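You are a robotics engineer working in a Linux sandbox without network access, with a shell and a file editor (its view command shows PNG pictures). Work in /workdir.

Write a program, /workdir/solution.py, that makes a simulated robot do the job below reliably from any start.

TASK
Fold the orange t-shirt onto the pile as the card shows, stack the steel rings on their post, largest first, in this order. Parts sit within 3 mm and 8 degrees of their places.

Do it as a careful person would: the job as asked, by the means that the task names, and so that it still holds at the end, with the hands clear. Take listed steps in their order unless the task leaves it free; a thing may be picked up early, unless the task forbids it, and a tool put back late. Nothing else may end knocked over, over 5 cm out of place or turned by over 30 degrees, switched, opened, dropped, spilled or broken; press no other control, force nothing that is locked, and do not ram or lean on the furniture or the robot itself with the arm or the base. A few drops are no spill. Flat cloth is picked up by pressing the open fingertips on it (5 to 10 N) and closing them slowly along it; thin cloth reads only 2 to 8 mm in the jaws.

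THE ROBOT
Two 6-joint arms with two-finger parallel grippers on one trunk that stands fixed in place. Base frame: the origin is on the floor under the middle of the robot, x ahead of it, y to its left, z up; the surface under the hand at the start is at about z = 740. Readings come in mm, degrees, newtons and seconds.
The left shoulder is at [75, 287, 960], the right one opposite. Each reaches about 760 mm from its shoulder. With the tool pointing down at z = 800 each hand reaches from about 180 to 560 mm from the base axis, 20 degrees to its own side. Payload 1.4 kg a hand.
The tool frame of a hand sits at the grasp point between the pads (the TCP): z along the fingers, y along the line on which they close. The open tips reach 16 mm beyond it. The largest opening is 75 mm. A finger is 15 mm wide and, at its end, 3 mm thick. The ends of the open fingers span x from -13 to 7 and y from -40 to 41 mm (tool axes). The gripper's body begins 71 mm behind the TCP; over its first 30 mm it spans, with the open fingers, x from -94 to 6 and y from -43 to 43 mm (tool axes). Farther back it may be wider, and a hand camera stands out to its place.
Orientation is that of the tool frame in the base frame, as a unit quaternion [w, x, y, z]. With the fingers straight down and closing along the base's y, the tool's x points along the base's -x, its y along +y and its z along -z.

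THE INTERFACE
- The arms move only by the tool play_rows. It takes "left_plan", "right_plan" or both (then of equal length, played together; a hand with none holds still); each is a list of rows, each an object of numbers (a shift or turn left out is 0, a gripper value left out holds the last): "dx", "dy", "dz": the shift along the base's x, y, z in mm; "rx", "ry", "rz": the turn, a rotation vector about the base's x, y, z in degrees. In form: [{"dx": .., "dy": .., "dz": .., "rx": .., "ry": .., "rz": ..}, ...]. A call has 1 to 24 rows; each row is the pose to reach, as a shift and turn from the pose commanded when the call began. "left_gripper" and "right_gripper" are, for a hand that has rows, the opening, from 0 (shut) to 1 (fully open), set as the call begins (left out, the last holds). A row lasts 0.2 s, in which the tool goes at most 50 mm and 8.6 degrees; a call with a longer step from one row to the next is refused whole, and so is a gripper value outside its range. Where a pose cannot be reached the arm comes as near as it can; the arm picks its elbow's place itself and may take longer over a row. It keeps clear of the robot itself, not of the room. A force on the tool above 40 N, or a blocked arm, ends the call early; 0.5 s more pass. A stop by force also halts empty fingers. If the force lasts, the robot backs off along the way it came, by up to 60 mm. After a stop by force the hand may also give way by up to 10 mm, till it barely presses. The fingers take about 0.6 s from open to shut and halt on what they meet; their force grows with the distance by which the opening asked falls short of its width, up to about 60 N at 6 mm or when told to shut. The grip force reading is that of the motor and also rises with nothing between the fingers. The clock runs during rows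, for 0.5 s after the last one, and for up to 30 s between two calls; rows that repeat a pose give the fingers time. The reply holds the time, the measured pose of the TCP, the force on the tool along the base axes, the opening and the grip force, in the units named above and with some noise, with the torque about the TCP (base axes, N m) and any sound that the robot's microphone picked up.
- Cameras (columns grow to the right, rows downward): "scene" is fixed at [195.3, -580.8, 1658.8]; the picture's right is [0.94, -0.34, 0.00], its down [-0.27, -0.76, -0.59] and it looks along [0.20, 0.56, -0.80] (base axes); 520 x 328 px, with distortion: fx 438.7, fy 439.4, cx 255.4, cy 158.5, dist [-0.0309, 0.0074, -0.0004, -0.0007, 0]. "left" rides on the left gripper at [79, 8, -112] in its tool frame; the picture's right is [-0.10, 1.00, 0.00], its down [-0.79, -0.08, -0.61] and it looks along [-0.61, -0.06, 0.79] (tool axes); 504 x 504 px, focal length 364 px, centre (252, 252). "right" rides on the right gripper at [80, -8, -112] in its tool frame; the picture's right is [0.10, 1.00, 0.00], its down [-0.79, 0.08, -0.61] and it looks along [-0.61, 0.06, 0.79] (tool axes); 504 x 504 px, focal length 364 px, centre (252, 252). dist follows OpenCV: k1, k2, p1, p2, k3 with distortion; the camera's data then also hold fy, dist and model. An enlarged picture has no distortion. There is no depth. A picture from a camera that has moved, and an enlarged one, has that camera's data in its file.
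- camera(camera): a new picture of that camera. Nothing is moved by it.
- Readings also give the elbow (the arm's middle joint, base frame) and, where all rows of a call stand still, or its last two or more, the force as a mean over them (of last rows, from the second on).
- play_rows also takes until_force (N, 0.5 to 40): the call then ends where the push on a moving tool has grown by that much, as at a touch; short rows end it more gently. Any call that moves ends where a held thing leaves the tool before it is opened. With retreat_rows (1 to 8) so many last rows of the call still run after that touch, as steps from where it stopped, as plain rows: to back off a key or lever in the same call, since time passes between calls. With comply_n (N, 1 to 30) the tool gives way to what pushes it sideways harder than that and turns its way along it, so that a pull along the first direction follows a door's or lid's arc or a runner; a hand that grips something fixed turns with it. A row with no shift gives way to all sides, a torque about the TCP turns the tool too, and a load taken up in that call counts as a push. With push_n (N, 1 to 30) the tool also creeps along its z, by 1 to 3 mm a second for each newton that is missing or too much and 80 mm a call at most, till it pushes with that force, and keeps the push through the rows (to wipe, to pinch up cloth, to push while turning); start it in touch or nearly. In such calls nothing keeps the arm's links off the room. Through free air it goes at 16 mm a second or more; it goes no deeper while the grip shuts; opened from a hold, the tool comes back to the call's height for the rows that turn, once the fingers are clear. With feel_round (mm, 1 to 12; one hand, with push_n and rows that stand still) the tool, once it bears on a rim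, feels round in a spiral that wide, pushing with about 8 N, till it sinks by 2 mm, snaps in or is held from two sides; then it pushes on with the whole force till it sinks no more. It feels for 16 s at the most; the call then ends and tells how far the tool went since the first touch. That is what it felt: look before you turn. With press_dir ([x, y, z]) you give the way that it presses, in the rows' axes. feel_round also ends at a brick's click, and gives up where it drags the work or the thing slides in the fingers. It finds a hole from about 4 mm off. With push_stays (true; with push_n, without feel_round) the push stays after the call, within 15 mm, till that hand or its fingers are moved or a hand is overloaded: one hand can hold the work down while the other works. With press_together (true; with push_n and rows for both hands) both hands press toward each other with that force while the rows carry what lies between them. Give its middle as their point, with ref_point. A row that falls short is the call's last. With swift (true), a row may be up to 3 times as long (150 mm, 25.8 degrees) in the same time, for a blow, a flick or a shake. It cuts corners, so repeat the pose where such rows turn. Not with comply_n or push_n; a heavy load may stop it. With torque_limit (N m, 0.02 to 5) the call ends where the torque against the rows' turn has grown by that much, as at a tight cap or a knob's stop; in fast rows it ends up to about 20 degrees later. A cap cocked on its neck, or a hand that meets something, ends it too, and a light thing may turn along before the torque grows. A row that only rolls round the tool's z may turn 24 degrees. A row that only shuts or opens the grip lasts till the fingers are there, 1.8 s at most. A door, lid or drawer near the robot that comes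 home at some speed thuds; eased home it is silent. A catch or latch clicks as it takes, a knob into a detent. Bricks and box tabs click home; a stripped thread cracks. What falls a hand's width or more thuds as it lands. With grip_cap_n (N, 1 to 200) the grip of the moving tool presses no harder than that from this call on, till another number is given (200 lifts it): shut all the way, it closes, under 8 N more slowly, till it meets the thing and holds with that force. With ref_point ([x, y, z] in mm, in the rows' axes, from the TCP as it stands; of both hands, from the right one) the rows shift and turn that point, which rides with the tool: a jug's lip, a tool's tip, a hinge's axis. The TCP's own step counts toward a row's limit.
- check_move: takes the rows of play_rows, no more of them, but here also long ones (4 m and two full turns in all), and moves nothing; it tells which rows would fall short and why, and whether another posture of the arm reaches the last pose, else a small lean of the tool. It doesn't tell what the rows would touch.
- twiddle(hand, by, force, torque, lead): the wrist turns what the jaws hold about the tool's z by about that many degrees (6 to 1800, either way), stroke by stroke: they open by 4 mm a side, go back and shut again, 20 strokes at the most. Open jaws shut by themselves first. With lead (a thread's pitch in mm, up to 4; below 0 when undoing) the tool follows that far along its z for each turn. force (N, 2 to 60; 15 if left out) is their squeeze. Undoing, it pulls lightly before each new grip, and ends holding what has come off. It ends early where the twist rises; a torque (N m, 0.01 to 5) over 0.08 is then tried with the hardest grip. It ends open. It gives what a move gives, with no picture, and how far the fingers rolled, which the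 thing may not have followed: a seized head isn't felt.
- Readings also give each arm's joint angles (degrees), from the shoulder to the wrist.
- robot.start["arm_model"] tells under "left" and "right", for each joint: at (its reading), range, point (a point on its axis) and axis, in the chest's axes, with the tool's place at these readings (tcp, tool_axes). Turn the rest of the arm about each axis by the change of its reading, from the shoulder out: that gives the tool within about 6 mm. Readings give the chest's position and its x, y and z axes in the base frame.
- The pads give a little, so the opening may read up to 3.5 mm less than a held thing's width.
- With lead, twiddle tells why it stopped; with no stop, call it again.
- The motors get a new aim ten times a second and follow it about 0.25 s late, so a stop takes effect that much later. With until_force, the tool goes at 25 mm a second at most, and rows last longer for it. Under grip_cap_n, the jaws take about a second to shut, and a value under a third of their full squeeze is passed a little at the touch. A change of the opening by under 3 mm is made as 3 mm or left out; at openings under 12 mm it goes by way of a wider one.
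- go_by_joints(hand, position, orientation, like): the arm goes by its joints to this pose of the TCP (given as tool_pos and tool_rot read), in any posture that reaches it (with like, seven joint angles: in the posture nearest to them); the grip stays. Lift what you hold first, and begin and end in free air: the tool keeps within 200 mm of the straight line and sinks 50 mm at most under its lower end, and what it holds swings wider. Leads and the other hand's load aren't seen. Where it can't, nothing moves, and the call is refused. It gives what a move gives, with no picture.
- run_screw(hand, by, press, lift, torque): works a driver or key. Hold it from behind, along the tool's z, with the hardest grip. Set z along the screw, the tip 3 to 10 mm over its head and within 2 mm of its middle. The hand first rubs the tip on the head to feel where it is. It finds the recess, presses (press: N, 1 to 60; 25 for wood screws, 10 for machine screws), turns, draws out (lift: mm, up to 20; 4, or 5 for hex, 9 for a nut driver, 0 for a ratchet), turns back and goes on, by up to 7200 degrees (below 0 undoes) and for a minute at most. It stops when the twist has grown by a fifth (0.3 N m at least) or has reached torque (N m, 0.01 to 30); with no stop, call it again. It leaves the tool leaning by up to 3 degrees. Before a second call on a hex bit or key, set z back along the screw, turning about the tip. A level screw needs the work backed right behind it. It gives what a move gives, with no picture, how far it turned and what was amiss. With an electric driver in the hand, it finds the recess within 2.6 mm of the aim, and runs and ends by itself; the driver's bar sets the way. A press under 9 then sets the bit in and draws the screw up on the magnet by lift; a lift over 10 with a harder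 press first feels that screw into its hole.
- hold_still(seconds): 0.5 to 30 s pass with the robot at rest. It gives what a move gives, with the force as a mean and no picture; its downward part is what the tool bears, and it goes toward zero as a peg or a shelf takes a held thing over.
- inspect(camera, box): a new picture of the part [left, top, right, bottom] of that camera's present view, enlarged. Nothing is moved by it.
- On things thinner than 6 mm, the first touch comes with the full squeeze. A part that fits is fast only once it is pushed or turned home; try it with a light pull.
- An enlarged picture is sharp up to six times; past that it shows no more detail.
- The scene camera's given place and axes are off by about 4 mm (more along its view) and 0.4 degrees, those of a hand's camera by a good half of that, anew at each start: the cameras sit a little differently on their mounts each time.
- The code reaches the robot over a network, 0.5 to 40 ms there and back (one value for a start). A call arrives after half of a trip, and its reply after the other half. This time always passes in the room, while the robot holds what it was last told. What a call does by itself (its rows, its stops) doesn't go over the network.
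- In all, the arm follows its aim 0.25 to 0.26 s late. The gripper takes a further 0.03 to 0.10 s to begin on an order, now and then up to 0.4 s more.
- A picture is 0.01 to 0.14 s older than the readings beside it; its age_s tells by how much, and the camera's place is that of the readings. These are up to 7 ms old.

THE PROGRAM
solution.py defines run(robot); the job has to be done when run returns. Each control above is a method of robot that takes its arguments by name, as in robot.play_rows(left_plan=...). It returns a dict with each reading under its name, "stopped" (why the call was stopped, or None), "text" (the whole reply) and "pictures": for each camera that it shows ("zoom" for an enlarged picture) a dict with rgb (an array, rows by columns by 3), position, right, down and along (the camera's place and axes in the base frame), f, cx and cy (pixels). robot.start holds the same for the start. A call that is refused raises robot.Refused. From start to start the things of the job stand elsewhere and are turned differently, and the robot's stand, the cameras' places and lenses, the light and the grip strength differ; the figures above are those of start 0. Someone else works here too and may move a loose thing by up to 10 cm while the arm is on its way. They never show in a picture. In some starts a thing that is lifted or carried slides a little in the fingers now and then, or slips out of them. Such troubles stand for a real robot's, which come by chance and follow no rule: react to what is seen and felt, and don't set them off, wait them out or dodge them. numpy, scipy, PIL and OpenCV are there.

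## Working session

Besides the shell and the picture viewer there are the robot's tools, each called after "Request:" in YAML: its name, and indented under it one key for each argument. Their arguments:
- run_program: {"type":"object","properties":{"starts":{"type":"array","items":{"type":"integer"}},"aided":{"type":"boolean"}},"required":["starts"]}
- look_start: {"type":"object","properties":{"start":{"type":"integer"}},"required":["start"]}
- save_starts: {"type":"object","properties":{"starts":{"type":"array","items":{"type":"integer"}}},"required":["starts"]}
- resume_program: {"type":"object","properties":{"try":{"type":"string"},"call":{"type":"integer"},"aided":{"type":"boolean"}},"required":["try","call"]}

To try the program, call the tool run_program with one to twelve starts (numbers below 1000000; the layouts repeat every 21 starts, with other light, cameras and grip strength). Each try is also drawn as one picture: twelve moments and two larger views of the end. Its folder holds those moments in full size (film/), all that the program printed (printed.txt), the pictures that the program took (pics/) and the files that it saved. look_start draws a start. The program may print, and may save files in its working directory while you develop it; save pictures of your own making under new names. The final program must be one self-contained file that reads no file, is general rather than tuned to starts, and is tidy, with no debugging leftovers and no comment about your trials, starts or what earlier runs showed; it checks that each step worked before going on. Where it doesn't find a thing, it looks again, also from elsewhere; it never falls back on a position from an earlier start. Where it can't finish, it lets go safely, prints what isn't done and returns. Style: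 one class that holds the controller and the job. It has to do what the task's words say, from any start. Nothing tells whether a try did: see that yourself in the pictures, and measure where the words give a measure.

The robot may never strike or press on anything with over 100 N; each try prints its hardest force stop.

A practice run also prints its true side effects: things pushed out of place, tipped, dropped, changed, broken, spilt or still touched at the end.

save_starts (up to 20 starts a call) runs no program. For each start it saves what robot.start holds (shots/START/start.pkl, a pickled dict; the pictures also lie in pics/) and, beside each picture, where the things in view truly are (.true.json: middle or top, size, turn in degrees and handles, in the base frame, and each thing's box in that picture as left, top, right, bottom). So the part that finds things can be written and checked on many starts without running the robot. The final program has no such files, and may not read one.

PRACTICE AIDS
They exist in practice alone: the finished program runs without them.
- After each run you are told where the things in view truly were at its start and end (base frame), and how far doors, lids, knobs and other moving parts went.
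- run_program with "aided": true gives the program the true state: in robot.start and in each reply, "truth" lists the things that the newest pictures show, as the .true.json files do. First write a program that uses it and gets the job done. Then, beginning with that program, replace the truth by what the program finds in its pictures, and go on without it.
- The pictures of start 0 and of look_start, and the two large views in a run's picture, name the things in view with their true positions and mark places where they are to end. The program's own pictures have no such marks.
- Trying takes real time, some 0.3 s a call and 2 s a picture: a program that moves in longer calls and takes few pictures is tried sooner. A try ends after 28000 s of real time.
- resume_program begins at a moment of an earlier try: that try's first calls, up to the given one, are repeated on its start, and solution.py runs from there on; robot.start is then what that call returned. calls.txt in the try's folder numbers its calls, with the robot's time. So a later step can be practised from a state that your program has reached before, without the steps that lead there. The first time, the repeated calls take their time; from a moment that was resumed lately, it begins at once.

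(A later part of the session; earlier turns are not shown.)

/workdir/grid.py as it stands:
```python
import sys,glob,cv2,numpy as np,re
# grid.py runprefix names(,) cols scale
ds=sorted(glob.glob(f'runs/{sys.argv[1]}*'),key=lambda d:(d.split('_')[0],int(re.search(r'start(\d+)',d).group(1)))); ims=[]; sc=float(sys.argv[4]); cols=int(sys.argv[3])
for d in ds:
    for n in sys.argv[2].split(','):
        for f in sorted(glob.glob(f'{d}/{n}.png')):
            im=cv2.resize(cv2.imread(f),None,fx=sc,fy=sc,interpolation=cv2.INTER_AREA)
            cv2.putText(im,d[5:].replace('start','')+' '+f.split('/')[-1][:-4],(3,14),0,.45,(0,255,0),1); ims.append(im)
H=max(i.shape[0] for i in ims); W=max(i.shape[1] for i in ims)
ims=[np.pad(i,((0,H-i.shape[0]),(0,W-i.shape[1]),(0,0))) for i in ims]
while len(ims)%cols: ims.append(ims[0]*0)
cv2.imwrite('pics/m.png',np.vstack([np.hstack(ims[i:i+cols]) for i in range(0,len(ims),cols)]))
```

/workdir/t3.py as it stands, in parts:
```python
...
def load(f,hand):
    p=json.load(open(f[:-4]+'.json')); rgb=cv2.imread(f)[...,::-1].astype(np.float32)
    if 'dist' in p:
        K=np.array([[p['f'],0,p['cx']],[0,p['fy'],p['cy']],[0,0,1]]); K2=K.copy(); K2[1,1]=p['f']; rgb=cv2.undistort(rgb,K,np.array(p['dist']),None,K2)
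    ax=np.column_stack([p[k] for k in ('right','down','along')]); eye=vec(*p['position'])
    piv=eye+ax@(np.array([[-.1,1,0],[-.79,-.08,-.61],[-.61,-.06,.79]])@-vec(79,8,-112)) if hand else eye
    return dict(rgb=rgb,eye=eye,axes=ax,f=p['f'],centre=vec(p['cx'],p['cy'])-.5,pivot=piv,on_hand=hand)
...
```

```bash
cd /workdir; grep wall runs/023*/log.txt runs/024*/log.txt; cut -c1-150 runs/023*/log.txt; python3 - <<'E'
import pickle,numpy as np,glob
np.set_printoptions(precision=2,suppress=True,linewidth=170)
for f in sorted(glob.glob('runs/02[34]_*/k.pkl')):
    D=pickle.load(open(f,'rb'))
    for h in ('left','right'):
        X=[];Y=[]
        for d in D:
            if d['h']!=h: continue
            tcp,rot,pts,ax=d['chain']
            tau=np.cross(ax,tcp-pts)@d['F']/1000+ax@d['T']
            X.append(d['sent']-d['q']);Y.append(-tau)
        X=np.array(X);Y=np.array(Y)
        print(f,h)
        for j in range(6):
            p=np.polyfit(X[:,j],Y[:,j],1); print(j,'K',p,'res',np.std(Y[:,j]-np.polyval(p,X[:,j])).round(3),'range',X[:,j].min().round(2),X[:,j].max().round(2))
E
```

```text
runs/023_start781/log.txt:wall 1798211761.8820403
runs/023_start781/log.txt:wall 1798212062.0598314
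runs/024_start885/log.txt:wall 1798212116.7021616
runs/024_start885/log.txt:wall 1798212400.0957847
wall 1798211761.8820403
  [3] 30 t=9.3 rt=9 | [298.3 279.7 768.7] e[-1.7 -0.3 -4.3] z[-0.  -0.5] Fz0.9 o36.1
  [4] 15 t=10.5 rt=10 | [299.4 279.9 755.1] e[-0.6 -0.1 -2.9] z[-0.  -0.5] Fz1.1 o36.1
  [5] 8 t=11.6 rt=12 | [302.4 280.3 752.3] e[2.4 0.3 1.3] z[-0.  -0.5] Fz1.0 o36.1
  [6] 4 t=12.7 rt=17 | [299.7 280.1 745.6] e[-0.3  0.1 -1.4] z[-0.  -0.5] Fz6.0 o36.1
  [7] 0 t=13.8 rt=23 | [300.  280.1 745.7] e[-0.   0.1  2.7] z[-0.  -0.5] Fz5.7 o36.1
  [8] -3 t=15.0 rt=30 | [299.8 280.4 745.1] e[-0.2  0.4  5.1] z[-0.  -0.5] Fz12.8 o36.1
  [9] -6 t=16.1 rt=37 | [299.7 280.3 744.5] e[-0.3  0.3  7.5] z[-0.  -0.5] Fz17.4 o36.1
  [10] -6 t=17.2 rt=44 | [299.7 280.3 744.5] e[-0.3  0.3  7.5] z[-0.  -0.5] Fz16.2 o36.1
  [11] -3 t=18.4 rt=53 | [299.8 280.1 744.7] e[-0.2  0.1  4.7] z[-0.  -0.5] Fz16.0 o36.1
  [12] 0 t=19.5 rt=60 | [300.2 279.8 745.9] e[ 0.2 -0.2  2.9] z[-0.  -0.5] Fz4.6 o36.1
  [13] 4 t=20.6 rt=67 | [300.3 279.6 747. ] e[ 0.3 -0.4  0. ] z[-0.  -0.5] Fz-1.0 o36.1
  [14] 8 t=21.7 rt=72 | [302.7 280.  750.1] e[ 2.7  0.  -0.9] z[ 0.  -0.5] Fz-0.7 o36.1
  [15] 15 t=22.9 rt=74 | [293.6 279.  756.9] e[-6.4 -1.  -1.1] z[-0.  -0.5] Fz-2.1 o36.1
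  [16] 30 t=24.0 rt=75 | [301.7 279.9 775.3] e[ 1.7 -0.1  2.3] z[-0.  -0.5] Fz-0.9 o36.1
  [19] 30 t=28.6 rt=81 | [478.5 249.4 767.1] e[-1.5 -0.6 -5.9] z[-0.  -0.5] Fz1.2 o36.1
  [20] 15 t=29.7 rt=82 | [481.3 249.1 755.9] e[ 1.3 -0.9 -2.1] z[-0.  -0.5] Fz1.7 o36.1
  [21] 8 t=30.9 rt=83 | [484.9 248.4 755.3] e[ 4.9 -1.6  4.3] z[ 0.  -0.5] Fz0.9 o36.1
  [22] 4 t=32.0 rt=87 | [481.8 248.6 746.1] e[ 1.8 -1.4 -0.9] z[-0.  -0.5] Fz2.4 o36.1
  [23] 0 t=33.1 rt=93 | [482.4 248.8 747.3] e[ 2.4 -1.2  4.3] z[-0.  -0.5] Fz1.8 o36.1
  [24] -3 t=34.2 rt=100 | [481.8 248.6 745.4] e[ 1.8 -1.4  5.4] z[-0.  -0.5] Fz4.8 o36.1
  [25] -6 t=35.4 rt=107 | [481.8 248.6 745.1] e[ 1.8 -1.4  8.1] z[-0.  -0.5] Fz7.6 o36.1
  [26] -9 t=36.5 rt=113 | [481.8 249.1 744.9] e[ 1.8 -0.9 10.9] z[-0.  -0.5] Fz7.6 o36.1
  [27] -12 t=37.6 rt=121 | [482.  249.4 744.7] e[ 2.  -0.6 13.7] z[-0.  -0.5] Fz9.4 o36.1
  [28] -9 t=38.8 rt=127 | [482.  249.  744.9] e[ 2.  -1.  10.9] z[-0.  -0.5] Fz10.7 o36.1
  [29] -6 t=39.9 rt=132 | [482.1 248.9 745.1] e[ 2.1 -1.1  8.1] z[-0.  -0.5] Fz9.1 o36.1
  [30] -3 t=41.0 rt=137 | [482.  249.1 745.3] e[ 2.  -0.9  5.3] z[-0.  -0.5] Fz8.3 o36.1
  [31] 0 t=42.1 rt=143 | [482.6 248.7 746.7] e[ 2.6 -1.3  3.7] z[-0.  -0.5] Fz2.4 o36.1
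  [32] 4 t=43.3 rt=150 | [482.9 248.8 747.6] e[ 2.9 -1.2  0.6] z[-0.  -0.5] Fz0.3 o36.1
  [33] 8 t=44.4 rt=156 | [482.3 248.7 748.1] e[ 2.3 -1.3 -2.9] z[-0.  -0.5] Fz-2.1 o36.1
  [34] 15 t=45.5 rt=161 | [474.3 249.1 755.6] e[-5.7 -0.9 -2.4] z[-0.  -0.5] Fz-1.8 o36.1
  [35] 30 t=46.6 rt=162 | [480.2 249.6 772.8] e[ 0.2 -0.4 -0.2] z[-0.  -0.5] Fz-2.4 o36.1
  [39] 30 t=58.5 rt=173 | [301.2 147.3 769.3] e[ 1.2 -2.7 -3.7] z[-0.   0.5] Fz1.4 o36.1
  [40] 15 t=59.6 rt=176 | [300.9 151.9 759.4] e[0.9 1.9 1.4] z[-0.   0.5] Fz0.8 o36.1
  [41] 8 t=60.8 rt=181 | [301.3 152.4 755.6] e[1.3 2.4 4.6] z[0.  0.5] Fz2.3 o36.1
  [42] 4 t=61.9 rt=188 | [301.7 152.8 755.2] e[1.7 2.8 8.2] z[0.  0.5] Fz4.3 o36.1
  [43] 0 t=63.0 rt=197 | [303.9 155.7 755.6] e[ 3.9  5.7 12.6] z[0.  0.5] Fz6.5 o36.1
  [44] -3 t=64.2 rt=205 | [302.5 156.2 755. ] e[ 2.5  6.2 15. ] z[0.  0.5] Fz6.7 o36.1
  [45] -6 t=65.3 rt=216 | [306.1 159.5 755.4] e[ 6.1  9.5 18.4] z[0.  0.5] Fz7.0 o36.1
  [46] -9 t=66.4 rt=225 | [305.6 162.6 755.5] e[ 5.6 12.6 21.5] z[0.  0.5] Fz7.5 o36.1
  [47] -12 t=67.5 rt=233 | [307.6 161.4 755.1] e[ 7.6 11.4 24.1] z[0.  0.5] Fz9.7 o36.1
  [48] -9 t=68.7 rt=241 | [305.6 162.7 755.5] e[ 5.6 12.7 21.5] z[0.  0.5] Fz10.5 o36.1
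  [49] -6 t=69.8 rt=250 | [307.5 161.3 755.8] e[ 7.5 11.3 18.8] z[0.  0.5] Fz10.1 o36.1
  [50] -3 t=70.9 rt=260 | [305.2 162.9 756. ] e[ 5.2 12.9 16. ] z[0.  0.5] Fz8.2 o36.1
  [51] 0 t=72.1 rt=269 | [307.4 161.2 756. ] e[ 7.4 11.2 13. ] z[0.  0.5] Fz7.6 o36.1
  [52] 4 t=73.2 rt=277 | [305.  162.8 756.4] e[ 5.  12.8  9.4] z[0.  0.5] Fz7.2 o36.1
  [53] 8 t=74.3 rt=286 | [307.3 161.2 757.2] e[ 7.3 11.2  6.2] z[0.  0.5] Fz3.5 o36.1
  [54] 15 t=75.5 rt=295 | [300.4 152.6 757.7] e[ 0.4  2.6 -0.3] z[-0.   0.5] Fz-1.0 o36.1
  [55] 30 t=76.6 rt=301 | [302.6 150.6 772.1] e[ 2.6  0.6 -0.9] z[0.  0.5] Fz-1.5 o36.1
wall 1798212062.0598314
runs/023_start781/k.pkl left
0 K [0.17 0.15] res 0.23 range 0.21 0.76
1 K [0.76 1.25] res 0.781 range -2.64 2.48
2 K [ 0.96 -0.78] res 0.43 range -0.43 2.09
3 K [0.16 0.29] res 0.316 range -4.34 0.2
4 K [ 0.05 -0.01] res 0.179 range -0.45 1.36
5 K [-0.  0.] res 0.074 range 0.79 2.09
runs/023_start781/k.pkl right
0 K [ 0.24 -0.07] res 0.255 range -0.2 0.35
1 K [0.8  0.97] res 0.907 range -2.58 3.58
2 K [ 1.39 -0.93] res 0.671 range 0.09 1.8
3 K [0.14 0.09] res 0.306 range -2.1 3.29
4 K [0.16 0.06] res 0.142 range -0.68 1.22
5 K [ 0.08 -0.05] res 0.051 range -0.95 0.85
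runs/024_start885/k.pkl left
0 K [-0.44  0.68] res 0.247 range 0.7 1.19
1 K [0.78 0.68] res 0.755 range -2.28 2.89
2 K [0.84 0.02] res 0.582 range -0.69 1.31
3 K [0.07 0.05] res 0.257 range -3.75 0.16
4 K [0.01 0.01] res 0.148 range -0.67 1.26
5 K [-0.01  0.05] res 0.045 range 2.57 3.77
runs/024_start885/k.pkl right
0 K [-0.05 -0.15] res 0.23 range -0.37 0.14
1 K [0.49 0.25] res 0.767 range -2.13 2.72
2 K [0.89 0.16] res 0.474 range -1.23 1.09
3 K [ 0.12 -0.03] res 0.458 range -1.03 2.99
4 K [0.11 0.08] res 0.104 range -0.84 0.65
5 K [ 0.08 -0.02] res 0.057 range -0.83 0.77
```

```bash
cd /workdir; python3 - <<'E'
import pickle,numpy as np,glob
np.set_printoptions(precision=2,suppress=True,linewidth=190,floatmode='fixed')
f=sorted(glob.glob('runs/02[34]_*/k.pkl'))[0]
D=pickle.load(open(f,'rb'))
for i,d in enumerate(D):
    tcp,rot,pts,ax=d['chain']
    tau=np.cross(ax,tcp-pts)@d['F']/1000+ax@d['T']
    if i in (0,16,34): print('lever',np.cross(ax,tcp+16*rot[:,2]-pts)[:,2].round(),d['q'])
    print(d['h'][0],d['sent']-d['q'],-tau,d['F'])
E
```

```text
lever [  -0.00 -216.00 -187.00   16.00  -51.00    0.00] [  -8.28    6.20  133.89   45.39   60.88 -100.50]
l [ 0.21 -0.32  1.30 -1.56 -0.45  0.79] [-0.01  0.24 -0.03 -0.27  0.01 -0.08] [-0.80 -0.10  1.80]
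l [ 0.60 -0.63  1.30 -1.44  1.16  2.09] [ 0.22  0.19  0.17 -0.01 -0.10  0.01] [0.00 1.00 0.90]
l [ 0.62 -0.41  1.62 -1.84  1.16  2.08] [ 0.02  0.22  0.15 -0.03  0.10 -0.03] [0.10 0.00 1.10]
l [ 0.61 -0.04  1.58 -1.99  1.15  1.99] [-0.08  0.16  0.04 -0.08  0.10  0.01] [-0.10 -0.20  1.00]
l [ 0.68  0.06  1.54 -1.97  1.20  1.99] [0.24 1.50 1.26 0.16 0.09 0.05] [1.10 1.10 6.00]
l [ 0.68 -0.74  1.73 -3.05  1.21  1.99] [0.27 1.38 1.10 0.10 0.06 0.03] [0.80 1.20 5.70]
l [ 0.76  1.55  1.80 -3.65  1.22  1.79] [ 0.16  2.57  1.20 -0.42  0.36 -0.05] [-0.90  0.80 12.80]
l [ 0.74  2.11  1.89 -4.34  1.22  1.79] [ 0.43  3.40  1.49 -0.67  0.31 -0.13] [-1.50  1.90 17.40]
l [ 0.74  2.11  1.89 -4.34  1.22  1.79] [ 0.34  3.35  1.76 -0.42  0.37 -0.04] [-0.60  1.60 16.20]
l [ 0.71  1.43  1.83 -3.62  1.25  1.79] [ 0.36  3.15  1.39 -0.60  0.30 -0.06] [-1.40  1.80 16.00]
l [ 0.62 -1.14  1.71 -2.94  1.25  1.69] [ 0.37  1.08  0.77  0.03 -0.08  0.04] [0.20 1.70 4.60]
l [ 0.59 -1.68  1.46 -1.98  1.28  1.59] [ 0.42  0.08  0.52  0.36 -0.27  0.08] [ 1.20  1.80 -1.00]
l [ 0.57 -1.73  1.27 -0.82  1.22  1.59] [ 0.38  0.18  0.64  0.41 -0.20  0.09] [ 1.40  1.60 -0.70]
l [ 0.60 -1.66  0.92 -0.41  1.19  1.59] [ 0.04 -0.10  0.44  0.45 -0.08  0.11] [ 1.50  0.20 -2.10]
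l [ 0.56 -1.23 -0.00 -0.27  1.21  1.49] [ 0.14 -0.12 -0.04  0.09 -0.13  0.04] [ 0.00  0.60 -0.90]
l [ 0.49  0.62 -0.43  0.20 -0.34  1.60] [-0.15 -0.74 -1.30 -0.78 -0.08 -0.15] [-3.50 -0.10 -0.90]
lever [  -0.00 -398.00 -213.00    5.00  -51.00    1.00] [ -0.47  44.63  89.61  46.99  60.53 -91.00]
l [ 0.47  0.04  1.28 -1.41  1.32  1.50] [ 0.27  0.48  0.27  0.00 -0.05  0.02] [0.10 0.70 1.20]
l [ 0.43  0.40  1.68 -1.61  1.34  1.50] [ 0.21  0.64  0.30 -0.05 -0.01 -0.01] [-0.10  0.50  1.70]
l [ 0.34  0.27  1.75 -1.59  1.34  1.40] [0.04 0.58 0.65 0.28 0.04 0.09] [1.30 0.10 0.90]
l [ 0.26  0.51  1.85 -1.80  1.33  1.40] [0.00 0.97 0.55 0.01 0.08 0.03] [0.30 0.10 2.40]
l [ 0.40 -1.57  1.89 -2.34  1.36  1.40] [ 0.74  1.32  1.55  0.72 -0.15  0.10] [3.20 1.40 1.80]
l [ 0.36  1.29  1.86 -2.58  1.32  1.41] [ 0.65  1.64  0.53 -0.33 -0.07 -0.03] [-1.00  1.80  4.80]
l [ 0.38  1.75  1.93 -2.99  1.36  1.40] [ 0.10  2.74  1.07 -0.36  0.24 -0.08] [-1.10  0.40  7.60]
l [ 0.43  2.12  2.01 -3.44  1.34  1.40] [ 0.46  2.63  0.91 -0.48  0.08 -0.10] [-1.40  1.30  7.60]
l [ 0.48  2.48  2.09 -3.87  1.35  1.41] [-0.11  3.23  1.05 -0.63  0.36 -0.13] [-2.00  0.00  9.40]
l [ 0.42  2.11  2.03 -3.42  1.34  1.41] [ 0.14  3.93  1.67 -0.42  0.34 -0.07] [-1.00  0.60 10.70]
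l [ 0.41  1.74  1.96 -2.96  1.35  1.41] [ 0.31  3.36  1.40 -0.35  0.22 -0.06] [-1.10  0.90  9.10]
l [ 0.44  1.37  1.90 -2.57  1.34  1.41] [ 0.66  3.39  1.93  0.08  0.07 -0.01] [0.80 1.50 8.30]
l [ 0.39 -1.09  1.84 -2.15  1.36  1.30] [ 0.40  0.93  0.46 -0.04 -0.03 -0.00] [0.00 1.00 2.40]
l [ 0.40 -2.27  1.74 -1.59  1.35  1.30] [ 0.22  0.43  0.66  0.38 -0.04  0.07] [1.60 0.40 0.30]
l [ 0.39 -2.64  1.54 -0.82  1.36  1.29] [-0.26 -0.47  0.26  0.45  0.03  0.12] [ 1.80 -0.70 -2.10]
l [ 0.44 -2.43  1.24 -0.53  1.33  1.30] [ 0.42 -0.37  0.25  0.43 -0.24  0.10] [ 1.50  0.90 -1.80]
l [ 0.51 -2.54  0.36 -0.41  1.35  1.30] [ 0.26 -0.98 -0.63 -0.04 -0.16 -0.01] [-0.50  0.60 -2.40]
r [ 0.04  0.58  0.09 -1.35 -0.68 -0.55] [-0.02 -0.09 -1.04 -0.91  0.00 -0.11] [-2.00 -3.50  0.90]
lever [   0.00 -485.00 -292.00  -71.00  -23.00    0.00] [ 58.59  47.21  85.67  22.47  75.50 -27.80]
r [-0.09  0.69  1.12 -1.57  0.61  0.85] [-0.56  0.82  0.76  0.31  0.21  0.01] [-0.30  1.60  1.40]
r [ 0.35  0.96  1.80 -1.91  0.45  0.42] [ 0.31  0.26 -0.01 -0.10 -0.08  0.01] [ 0.20 -0.90  0.80]
r [ 0.33  1.50  1.47 -1.69  0.82 -0.02] [ 0.02  1.08  0.71  0.15  0.08 -0.02] [0.30 0.40 2.30]
r [ 0.15  1.93  1.58 -2.10  0.53 -0.36] [-0.43  1.51  0.25 -0.37  0.27 -0.11] [-1.80 -1.60  4.30]
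r [ 0.11  2.38  1.54 -1.59  0.30  0.01] [ 0.33  3.04  1.72  0.34  0.04 -0.06] [ 0.40 -0.40  6.50]
r [ 0.20  2.69  1.66 -2.10  0.72 -0.41] [-0.34  2.46  0.55 -0.44  0.35 -0.15] [-2.10 -2.60  6.70]
r [-0.20  2.91  1.64 -1.21  0.14 -0.70] [ 0.11  2.79  0.94 -0.20  0.18 -0.12] [-1.10 -2.40  7.00]
r [ 0.27  3.19  1.71 -0.95  1.13  0.35] [ 0.12  3.36  1.69  0.21  0.19 -0.04] [-0.20 -1.00  7.50]
r [-0.18  3.58  1.70 -1.36  1.13 -0.91] [-0.01  3.94  1.43 -0.20  0.32 -0.17] [-1.60 -2.90  9.70]
r [ 0.28  3.18  1.71 -0.23  1.20 -0.94] [-0.37  4.51  1.96  0.06  0.47 -0.21] [-1.90 -1.90 10.50]
r [-0.11  2.85  1.65  1.48  1.22 -0.95] [-0.37  4.56  2.25  0.32  0.46 -0.14] [-1.40 -1.10 10.10]
r [ 0.23  2.46  1.62  1.96  1.21 -0.95] [ 0.07  3.56  1.52  0.07  0.27 -0.12] [-1.00 -2.10  8.20]
r [-0.17  2.12  1.53  2.28  1.22 -0.95] [ 0.11  3.39  1.63  0.19  0.21 -0.14] [-0.60 -1.30  7.60]
r [ 0.22  1.63  1.47  2.88  1.22 -0.95] [-0.09  3.57  2.19  0.61  0.27 -0.07] [0.00 0.40 7.20]
r [-0.17  0.33  1.35  3.29  1.22 -0.85] [ 0.02  2.08  1.71  0.71  0.14 -0.04] [0.90 1.70 3.50]
r [ 0.30 -2.13  1.16  1.25  1.03 -0.41] [ 0.33  0.09  0.79  0.63 -0.10  0.06] [ 1.90  2.20 -1.00]
r [-0.01 -2.58  0.51 -0.17  0.51 -0.00] [-0.05 -0.76 -0.54 -0.16  0.02 -0.03] [-0.30 -0.30 -1.50]
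```

```bash
cd /workdir; python3 grid.py 022 o2,o3 6 0.55; sed -n '1,/CHECK hem/p' runs/022_start938/log.txt | cut -c1-220
```

```text
{'e': 92, 'lean': 30, 'bulge': 20, 'arch': 47, 'h': 280, 't1': 30, 'drag': 8, 'hem': (36, 6, -8), 'over': 0, 'open': 30, 'low': 16, 'short': 36, 'top': (-32, 64, 26, 16)}
pile [ 290. -202.    1.]
o0 [[189, 40, 2], [167, 373, 2], [507, 481, 3], [540, -23, 3], [611, 234, 2]] top 8.0
  edge 2.0  [12] down t=24.3 rt=44 | [502.2  12.9 740. ] e[ 5.8 -4.1  8.1] z[ 0.2 -0.1] Fz2.0 o30.0
  [13] shut t=25.2 rt=56 | [504.9  19.4 738.6] e[  2.1 -11.2   6.7] z[ 0.2 -0.1] Fz6.0 o1.7
  [14] laid t=29.3 rt=114 | [499.3 251.9 751.4] e[-0.4  1.6 -1.6] z[ 0.  -0.5] Fz1.4 o1.7
  turned -1 [296. 231.] True [[2, -97, 7], [-6, 157, 2], [339, 246, 2], [291, -7, 14], [424, 4, 2]] top 32.0
o1 [[190, 118, 7], [166, 372, 2], [506, 482, 2], [473, 225, 14], [605, 245, 2]] top 32.0
  shirt [175.7 212.3   5. ] fold [0, 98, 94, 91, 89]
  edge -10.2  [23] down t=41.4 rt=179 | [464.2 443.6 743.3] e[-0.8 -1.6  9.1] z[ 0. -0.] Fz7.2 o29.9
  [24] shut t=42.3 rt=194 | [478.  433.7 743.1] e[4.6 1.1 8.9] z[0. 0.] Fz4.4 o3.4
  [25] laid t=46.1 rt=264 | [492.1 223.6 757.4] e[-3.  -0.3 -1.6] z[0.  0.5] Fz-0.1 o3.3
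  turned 1 [296. 231.] True [[7, -90, 7], [15, 73, 7], [353, -53, 40], [296, -26, 16], [432, -5, 2]] top 43.0
o2 [[191, 123, 7], [185, 287, 7], [532, 190, 40], [473, 211, 16], [607, 244, 2]] top 43.0
  box [324.8 224.8   6.1] [583.8 186. ] ends [-114.9  302.3] L [0, 0, 94, 0, 0] R [0, 0, 94, 93, 93]
  [35] down t=71.7 rt=419 | [256.4 219.8 741.3] e[-4.8  1.8  5.1] z[-0.  0.] Fz13.9 o74.8
o3 [[375, 70, 7], [365, 229, 7], [644, 237, 40], [584, 220, 16], [674, 322, 2]] top 62.0
  box [526.4 231.6  36.1] [366.4 203.7] ends [-212.4  191.2] L [46, 111, 0, 0, 0] R [78, 107, 109, 103, 98]
CHECK hem 40
```

View /workdir/pics/m.png

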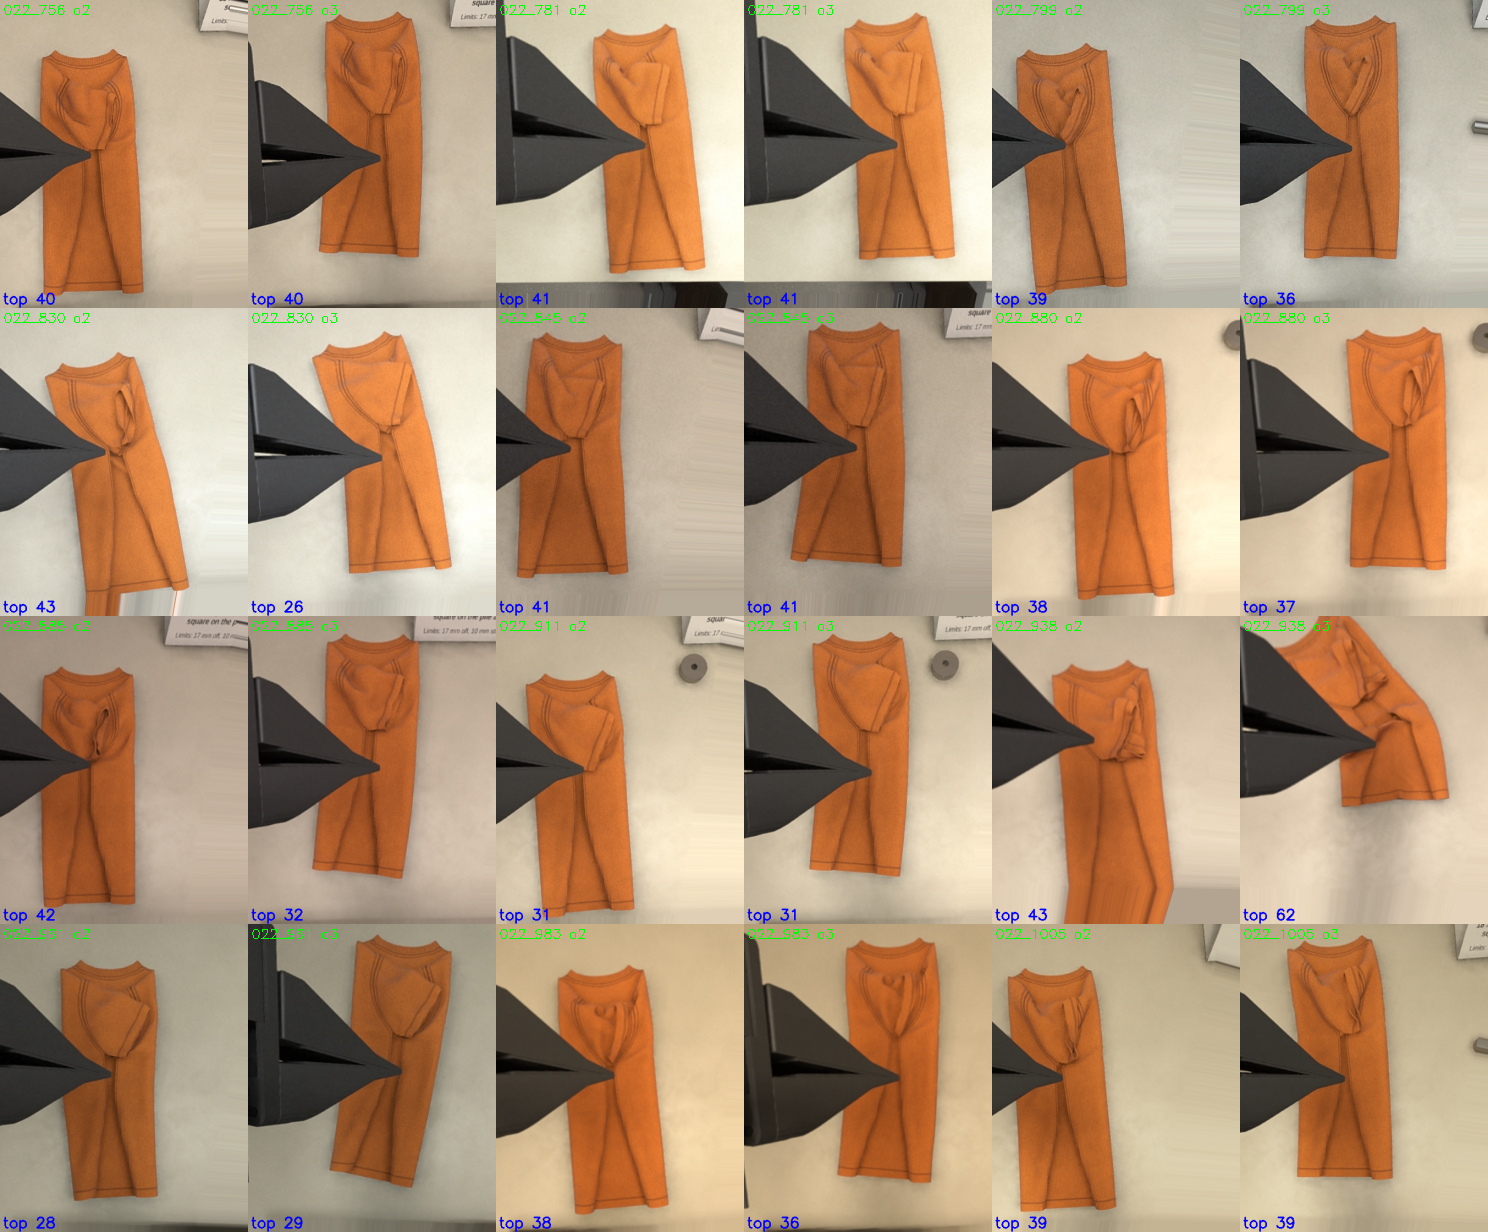

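```bash
cd /workdir; grep -n "touch_down\|yields\|self.sent\|self.drive\|nudge" src/40_rings.py; cat mk.sh; cat fk.py | head -30
```

```text
194:            self.touch_down({hand: (self.tips_for(centre, lean, rot), rot)}, 2)
223:        self.touch_down({hand: (place, rot)}, 2)
287:                self.nudge(hand, -(gap + 18) * UP)
290:                    self.nudge(hand, flat(seen[1]) - max(POST - seat - seen[1][2], 1) * UP, 8)
#!/bin/bash
cd /workdir; cat "$@" > solution.py; python3 -m py_compile solution.py
import cv2
def pic(s,c):
    if c=='scene':
        p=dict(st['pictures']['scene']); return p
    j=s.j; tcp,rot=s.p[c]; sg=S.SIDE[c]
    ax=rot@np.array([[-.1*sg,1,0],[-.79,-.08*sg,-.61],[-.61,-.06*sg,.79]]).T; eye=tcp+rot@[79,8*sg,-112]
    im=np.full((504,504,3),190,np.uint8); v=dict(eye=eye,axes=ax,f=364,centre=np.array([251.5,251.5]))
    t=[t for t in st['truth'] if t['name']=='orange t-shirt'][0]; C=np.array(t['own_corners']); o=(C[0]+C[1])/2; yaw=S.heading(t['neck']-o)
    s.nb=getattr(s,'nb',0)+(c=='left' and tcp[2]>1000)
    out=S.SHIRT if s.nb<3 else S.BOX*[440,185]+[220,0] if s.nb<5 else S.BOX*[225,185]+[170,-70]
    uv=np.dstack(np.meshgrid(np.arange(504.),np.arange(504.))); G=j.ground(v,uv,743); P=j.local([o[0],o[1],yaw],G)
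    m=cv2.fillPoly(np.zeros((1000,1000),np.uint8),[np.int32(out+300)],1); m=cv2.remap(m,np.float32(P[...,0]+300),np.float32(P[...,1]+300),0)
    im[m>0]=(230,120,50)
    return dict(rgb=im,position=eye,right=ax[:,0],down=ax[:,1],along=ax[:,2],f=364,cx=252,cy=252)
R.camera=lambda s,camera: dict(s.st,stopped=None,pictures={camera:pic(s,camera)})
R.inspect=lambda s,camera,box: dict(s.st,stopped=None,pictures={'zoom':pic(s,camera)})
pr=R.play_rows
def play(s,**a):
    r=pr(s,**a)
    for h in S.HANDS:
        if h+'_gripper' in a: s.st[h+'_opening']=r[h+'_opening']=max(3,75*a[h+'_gripper'])
    return dict(r,text='')
R.play_rows=play
```

```bash
cd /workdir; cat src/40_rings.py
```

```text
    # ---------------------------------------------------------- seeing rings

    @staticmethod
    def ring_edges(centre, size, eye, rot=np.eye(3), count=48):
        """The rim and the hole on a ring's top face, and its lower rim where it faces the eye."""
        toward = (eye - centre) @ rot
        bearing = np.arctan2(toward[..., 1:2], toward[..., :1])
        whole = np.linspace(0, 2 * np.pi, count, endpoint=False)
        angle = bearing + np.r_[whole, whole[::2], np.linspace(-1, 1, count // 4)]
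        radius = np.repeat([size / 2, HOLE / 2, size / 2], [count, count // 2, count // 4])
        level = np.repeat([THICK / 2, -THICK / 2], [count + count // 2, count // 4]) + 0 * angle
        points = np.stack([radius * np.cos(angle), radius * np.sin(angle), level], -1)
        tangents = np.stack([-np.sin(angle), np.cos(angle), 0 * angle], -1)
        return centre[..., None, :] + points @ rot.T, tangents @ rot.T

    def fit_ring(self, view, size, guesses, spread):
        """The best of the guessed centres, refined: centre, tilt, and how well it fits."""
        scores = self.evidence(view, self.grain(view), *self.ring_edges(guesses, size, view['eye']))

        def outline(x):
            return self.traced(view, *self.ring_edges(x[:3], size, view['eye'], turn([*x[3:], 0]), 96))

        x, share = self.snap(self.tones(view), outline, np.r_[guesses[scores.argmax()], 0, 0],
                             spread, (6, 3, 2, 2), 0.03)
        return x[:3], x[3:], share

    @staticmethod
    def blueness(view):
        rgb = cv2.GaussianBlur(view['rgb'], (0, 0), 0.7)
        return (rgb[..., 2] - rgb[..., 0]) / (rgb[..., 2] + rgb[..., 0] + 30)

    def rough_plate(self, view):
        """Centre and turn of the largest blue patch on the table that is about the plate's size."""
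        count, labels, stats, _ = cv2.connectedComponentsWithStats(
            cv2.morphologyEx((self.blueness(view) > 0.25).astype(np.uint8), cv2.MORPH_CLOSE, np.ones((5, 5))))
        for i in 1 + np.argsort(-stats[1:, 4]):
            points = self.ground(view, np.argwhere(labels == i)[:, ::-1], PLATE_TOP)[:, :2]
            centre, sides, angle = cv2.minAreaRect(points.astype(np.float32))
            if np.abs(vec(*sides) - PLATE).max() < 12:
                return vec(*centre, PLATE_TOP), angle
        return None

    def fit_plate(self, view, centre, axes, doubt):
        """The post's foot, the plate's axes and how well they fit, all as this camera reads them."""
        run = np.linspace(-0.47, 0.47, 30)[:, None]
        ways = [turn([0, 0, 90 * k])[:, 0] for k in range(4)]
        points = PLATE * np.vstack([run * way + np.cross(way, UP) / 2 for way in ways])
        tangents = np.repeat(ways, len(run), 0)

        def outline(x):
            rot = turn(x[3:]) @ axes
            return self.traced(view, x[:3] + points @ rot.T, tangents @ rot.T)

        x, share = self.snap(self.blueness(view), outline, np.r_[centre, 0, 0, 0],
                             vec(15, 15, 10, doubt, doubt, 2 * doubt), (36, 16, 6, 3, 2), 0.05, falling=True)
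        return x[:3], turn(x[3:]) @ axes, share

    def rings_in(self, view, plate):
        """What looks like a loose ring in a view from above, each with the clutter around it."""
        rgb, places, seen = self.from_above(view, view['rgb'], TABLE + THICK, (300, 790), (-540, 200))
        grain = self.grain(dict(rgb=rgb)) * seen[..., None]
        x, y = np.meshgrid(*[np.arange(-36, 37)] * 2)
        double, radii = 2 * np.arctan2(y, x), np.arange(13, 33)

        def circle(radius):
            band = np.exp(-2 * (np.hypot(x, y) - radius) ** 2)
            return sum(cv2.filter2D(grain[..., k], -1, band * part(double) / band.sum())
                       for k, part in enumerate((np.cos, np.sin)))

        scores = np.dstack([circle(radius) for radius in radii]) + 0.4 * circle(HOLE / 2)[..., None]
        best, rings = scores.max(2) * (apart(places, plate) > 38), []
        while best.max() > 0.6:
            peak = np.unravel_index(best.argmax(), best.shape)
            size = min(RINGS, key=lambda size: abs(np.log(size / 2 / radii[scores[peak].argmax()])))
            rings.append(dict(centre=places[peak] - UP * THICK / 2, size=size, score=best.max()))
            best[apart(places, places[peak]) < size / 2 + 12] = 0
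        clutter = self.clutter(rgb, places, seen, plate, rings)
        for ring in rings:
            others = apart(clutter, ring['centre']) > ring['size'] / 2 + 2
            ring['clutter'] = clutter[others] - flat(ring['centre'])
        return rings

    @staticmethod
    def clutter(rgb, places, seen, plate, rings):
        """Points on all that isn't bare table, each at the height that it may reach."""
        tone = np.log(cv2.GaussianBlur(rgb, (0, 0), 2) + 10)
        tone -= np.median(tone[seen & (places[..., 0] > 430) & (places[..., 0] < 680)], axis=0)
        odd = ((np.ptp(tone, axis=2) > 0.13) | (tone.mean(2) < -1.0)) & seen
        tops = TALL * cv2.morphologyEx(odd.astype(np.uint8), cv2.MORPH_OPEN, np.ones((9, 9)))
        known = [(ring['centre'], ring['size'] / 2, TABLE + THICK) for ring in rings]
        known += [(plate, 40, PLATE_TOP), (plate, RINGS[0] / 2, PLATE_TOP + 36), (plate, 7, PLATE_TOP + POST)]
        for centre, radius, _ in known:
            tops[apart(places, centre) < radius + 18] = 0
        for centre, radius, top in known:
            tops[apart(places, centre) < radius] = top
        points = np.dstack([places[..., :2], tops])[::5, ::5].reshape(-1, 3)
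        return points[points[:, 2] > 0]

    def survey(self, viewpoints):
        """Looks over the post and the rings with the right hand's camera."""
        self.park('left')
        views = []
        for x, y in viewpoints:
            self.travel({'right': (vec(x, y, 975), attitude(0))}, 0, hold=1)
            view = self.look('right')
            plate = self.rough_plate(view)
            views.append((view, plate))
            self.plate = self.plate or plate
        self.loose = [] if self.plate is None else [
            ring for view, plate in views for ring in self.rings_in(view, (plate or self.plate)[0])]

    # --------------------------------------------------------- stacking rings

    def room(self, place, rot, width, clutter):
        """The least gap between the hand, with its fingertips at a place, and what stands around."""
        shell = [(x, side * (width / 2 + 3 + 0.3 * back), 16 - back) for back in np.linspace(0, 87, 8)
                 for x in (7, -3 - 0.45 * back, -13 - 0.93 * back) for side in (1, -1)]
        shell += [(x, y, -71) for x in (-94, -44, 6) for y in (-25, 0, 25)]
        shell += [(x, y, z) for x in (30, 62, 98) for y in (-26, 0, 26) for z in (-95, -130)]
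        points = place + (shell - TIP) @ rot.T
        centre, axes = self.frame(self.pile)
        pile = [centre + axes @ (u, v, TALL + 10 - TABLE) for u in np.linspace(-125, 125, 26)
                for v in np.linspace(-105, 105, 22)]
        things = np.vstack([clutter, pile])
        things = things[apart(things, place) < 200]
        gaps = np.maximum(apart(points[:, None], things), points[:, None, 2] - things[:, 2])
        return gaps.min(initial=100)

    def grasp_for(self, hand, centre, size, clutter, leans=LEANS, bend=48):
        """Room, lean and attitude of the most upright grasp that the hand has room for."""
        place, bearing, best = flat(centre) + (TABLE + 3) * UP, self.bearing(hand, centre), None
        for lean in leans:
            for swing in (0, 20, -20, 40, -40, 60, -60, 80, -80, 100, -100):
                rot = attitude(bearing + swing, 0, lean)
                if self.can_reach(hand, place, rot, bend):
                    grasp = self.room(place, rot, min(size + 22, OPEN), clutter), lean, rot
                    if grasp[0] > 12:
                        return grasp
                    best = grasp if best is None or grasp[0] > best[0] + 2 else best
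        return best

    def best_grasp(self, ring):
        """Hand, lean and attitude for taking a ring; the right hand, upright, if it can."""
        clutter, options = ring['clutter'] + flat(ring['centre']), []
        for hand in ('right', 'left'):
            grasp = (self.grasp_for(hand, ring['centre'], ring['size'], clutter)
                     or self.grasp_for(hand, ring['centre'], ring['size'], clutter, LEANS[-2:], 36))
            if grasp:
                options.append((grasp[1] + 10 * (hand == 'left') + 5 * max(12 - grasp[0], 0), hand, *grasp[1:]))
            if options and options[0][0] < 10:
                break
        if not options:
            raise Unfinished('a ring lies out of reach')
        return min(options, key=lambda option: option[0])[1:]

    def ring_near(self, hand, size, centre, span):
        """The ring of this size that lies on the table about here, as the hand's camera sees it."""
        steps = np.linspace(-span, span, 2 * span // 3 * 2 + 1)
        guesses = flat(centre) + [(x, y, TABLE + THICK / 2) for x in steps for y in steps]
        found, _, share = self.fit_ring(self.look(hand), size, guesses, vec(6, 6, 5, 4, 4))
        return found if share > 0.5 and abs(found[2] - TABLE - THICK / 2) < 26 else None

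    def rise(self, hand):
        self.move({hand: (flat(self.aim(hand)[0]) + CARRY * UP, None)}, pace=25)

    def holds(self, hand, size):
        return abs(self.opening(hand) - size + 1.5) < 3.5

    @staticmethod
    def tips_for(centre, lean, rot, height=0):
        """Where the fingertips hold a ring on the table, or the place this high on their way to it."""
        low = flat(centre + rot @ (TIP - (-4 + 0.12 * lean, 0, 12))) + (TABLE + 0.17 * lean) * UP
        return low + rot[:, 2] * height / rot[2, 2]

    def pick_ring(self, ring):
        """Takes a ring off the table, looking at it on the way down. Gives the hand and its lean."""
        size = ring['size']
        for _ in range(3):
            hand, lean, rot = self.best_grasp(ring)
            self.park('right' if hand == 'left' else 'left')
            self.travel({hand: (self.tips_for(ring['centre'], lean, rot, CARRY - TABLE), rot)},
                        min(size + 22, OPEN), hold=1)
            centre = self.ring_near(hand, size, ring['centre'], 45)
            if centre is None:
                return None
            ring['centre'] = centre
            if self.can_reach(hand, self.tips_for(centre, lean, rot), rot):
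                break
        self.move({hand: (self.tips_for(centre, lean, rot, 32), rot)}, pace=25, hold=1)
        self.settle([hand], 5, 1)
        centre = self.ring_near(hand, size, centre, 18)
        if centre is not None:
            self.touch_down({hand: (self.tips_for(centre, lean, rot), rot)}, 2)
            self.grip([hand], 0, 2)
            if not self.holds(hand, size):
                self.grip([hand], min(size + 22, OPEN), 2)
        self.rise(hand)
        return (hand, lean) if self.holds(hand, size) else None

    def bring_near(self, ring, hand, lean):
        """Puts the held ring down left of the pile, where the right hand can take it upright."""
        size = ring['size']
        tops = [(other['centre'], TABLE + THICK) for other in self.loose if other['size'] != size]
        clutter = np.array([flat(centre) + (x, y, top) for centre, top in tops + [(self.plate[0], TALL)]
                            for x in (-30, 0, 30) for y in (-30, 0, 30)])
        spots = [vec(x, self.pile[1] + y, TABLE + THICK / 2)
                 for x in range(280, 440, 30) for y in range(165, 320, 30)]
        for spot in sorted(spots, key=lambda spot: apart(spot, self.plate[0])):
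            if apart(clutter, spot).min() < 60:
                continue
            down = self.grasp_for(hand, spot, size, clutter, [lean])
            up = self.grasp_for('right', spot, size, clutter, [0], 56)
            if down and up and min(down[0], up[0]) > 12:
                break
        else:
            raise Unfinished('no free place to take a ring afresh')
        place, rot = self.tips_for(spot, lean, down[2]), down[2]
        self.travel({hand: (flat(place) + CARRY * UP, rot)})
        if not self.holds(hand, size):
            return False
        self.move({hand: (place + 25 * UP, rot)}, pace=25)
        self.touch_down({hand: (place, rot)}, 2)
        self.grip([hand], min(size + 22, OPEN), 2)
        self.rise(hand)
        ring.update(centre=spot, clutter=clutter - flat(spot))
        return True

    def sight_post(self):
        """Finds the post from close by, in the attitude in which the rings will go onto it."""
        foot, angle = self.plate
        grasps = (self.grasp_for('right', foot, RINGS[0], np.zeros((0, 3)), [0], bend) for bend in (56, 48, 36))
        rot = next(filter(None, grasps), (0, 0, attitude(self.bearing('right', foot))))[2]
        self.travel({'right': (flat(foot) + CARRY * UP, rot)}, OPEN, hold=1)
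        foot, angle = self.rough_plate(self.look('right')) or self.plate
        self.move({'right': (foot + (POST + 14) * UP, rot)}, pace=25, hold=1)
        view = self.look('right', CLOSE_UP)
        foot, angle = self.rough_plate(view) or (foot, angle)
        foot, axes, share = self.fit_plate(view, foot, turn([0, 0, angle]), 4)
        self.rise('right')
        if share < 0.6:
            raise Unfinished('the post was not found')
        self.plate, self.post = (foot, angle), (foot, axes, rot)

    def sight_hole(self, size):
        """The lower mouth of the held ring's hole in the tool, the way from it to the post's top,
        and the ring's tilt against the plate."""
        view = self.look('right', CLOSE_UP)
        tcp, rot = self.pose('right', point=TCP)
        foot, axes, plate_share = self.fit_plate(view, *self.post[:2], 1.5)
        guesses = tcp + [(x, y, z) for x in range(-22, 12) for y in range(-4, 5) for z in range(0, 26)] @ rot.T
        centre, tilt, ring_share = self.fit_ring(view, size, guesses, vec(4, 4, 4, 5, 5))
        if min(plate_share, ring_share) < 0.4:
            return None
        normal = turn([*tilt, 0])[:, 2]
        mouth = centre - normal * THICK / 2
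        level = turn(np.degrees(np.cross(axes[:, 2], UP)))
        self.post = foot, axes, self.post[2]
        return ((mouth - tcp) @ rot, level @ (foot + POST * axes[:, 2] - mouth),
                np.degrees(np.cross(normal, axes[:, 2])))

    def line_up(self, size, rot):
        """Brings the held ring's hole just over the post, by sight. Gives the gap that is left."""
        hand, mouth = 'right', vec(-5, 0, 18)
        self.move({hand: (self.post[0] + (POST + 18) * UP, rot)}, pace=20, point=mouth, hold=1)
        for tried in range(8):
            seen = self.sight_hole(size) if self.holds(hand, size) else None
            if seen is None:
                return None
            mouth, way, tilt = seen
            if tried and -11 < way[2] and np.hypot(*way[:2]) < 1 + 0.15 * tried:
                return -way[2]
            if not tried and np.linalg.norm(tilt) > 3:
                rot = turn(tilt * min(1, 10 / np.linalg.norm(tilt))) @ rot
            place = self.pose(hand, point=mouth)[0] + way + (6 if tried else 8) * UP
            self.goal[hand] = self.solve(hand, place, rot, self.goal[hand], mouth)
            self.alight([hand])
        return None

    def thread_ring(self, size, seat):
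        """Lowers the held ring over the post and leaves it at its seat."""
        hand, (foot, _, rot) = 'right', self.post
        self.travel({hand: (flat(foot) + CARRY * UP, rot)})
        for _ in range(4):
            gap = self.line_up(size, rot) if self.holds(hand, size) else None
            if gap is not None:
                self.nudge(hand, -(gap + 18) * UP)
                seen = self.sight_hole(size) if self.holds(hand, size) else None
                if seen is not None and seen[1][2] > 7 and np.hypot(*seen[1][:2]) < 3.5:
                    self.nudge(hand, flat(seen[1]) - max(POST - seat - seen[1][2], 1) * UP, 8)
                    self.grip([hand], min(size + 16, OPEN), 2)
            self.rise(hand)
            if not self.holds(hand, size):
                break

    def is_stacked(self, size, seat):
        """Whether a ring of this size lies level on the post at its seat."""
        foot, axes, rot = self.post
        self.move({'right': (foot + (POST + 28) * UP, rot)}, OPEN, hold=1)
        view = self.look('right', CLOSE_UP)
        foot, axes, _ = self.fit_plate(view, foot, axes, 1.5)
        place = foot + (seat + THICK / 2) * axes[:, 2]
        guesses = place + [(x, y, 0) for x in range(-3, 4) for y in range(-3, 4)]
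        centre, _, share = self.fit_ring(view, size, guesses, vec(3, 3, 3, 3, 3))
        self.rise('right')
        return share > 0.45 and np.linalg.norm(centre - place) < 6

    def stack_ring(self, size, seat):
        def promise(ring):
            return ring['score'] - 0.3 * sum(apart(ring['centre'], place) < 30 for place in self.missed)

        ring = max((ring for ring in self.loose if ring['size'] == size), key=promise, default=None)
        if ring is None:
            return False
        self.missed.append(ring['centre'])
        for _ in range(3):
            grasp = self.pick_ring(ring)
            if grasp is None:
                return False
            if grasp == ('right', 0):
                self.thread_ring(size, seat)
                if not self.holds('right', size):
                    return self.is_stacked(size, seat)
            if not self.bring_near(ring, *grasp):
                return False
        return False

    def stack_rings(self):
        viewpoints = [[(400, -80), (400, -260)], [(430, -170), (370, 0), (380, -330)]]
        for tried in range(2):
            if self.plate is None:
                self.survey(viewpoints[tried])
        if self.plate is None:
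            raise Unfinished('the post was not found')
        self.sight_post()
        for count, size in enumerate(RINGS):
            self.missed = []
            for tried in range(6):
                if self.stack_ring(size, count * THICK):
                    break
                self.survey(viewpoints[tried % 2])
            else:
                raise Unfinished(f'the {size:.0f} mm ring is not on the post')
            self.loose = [ring for ring in self.loose if ring['size'] != size]
```

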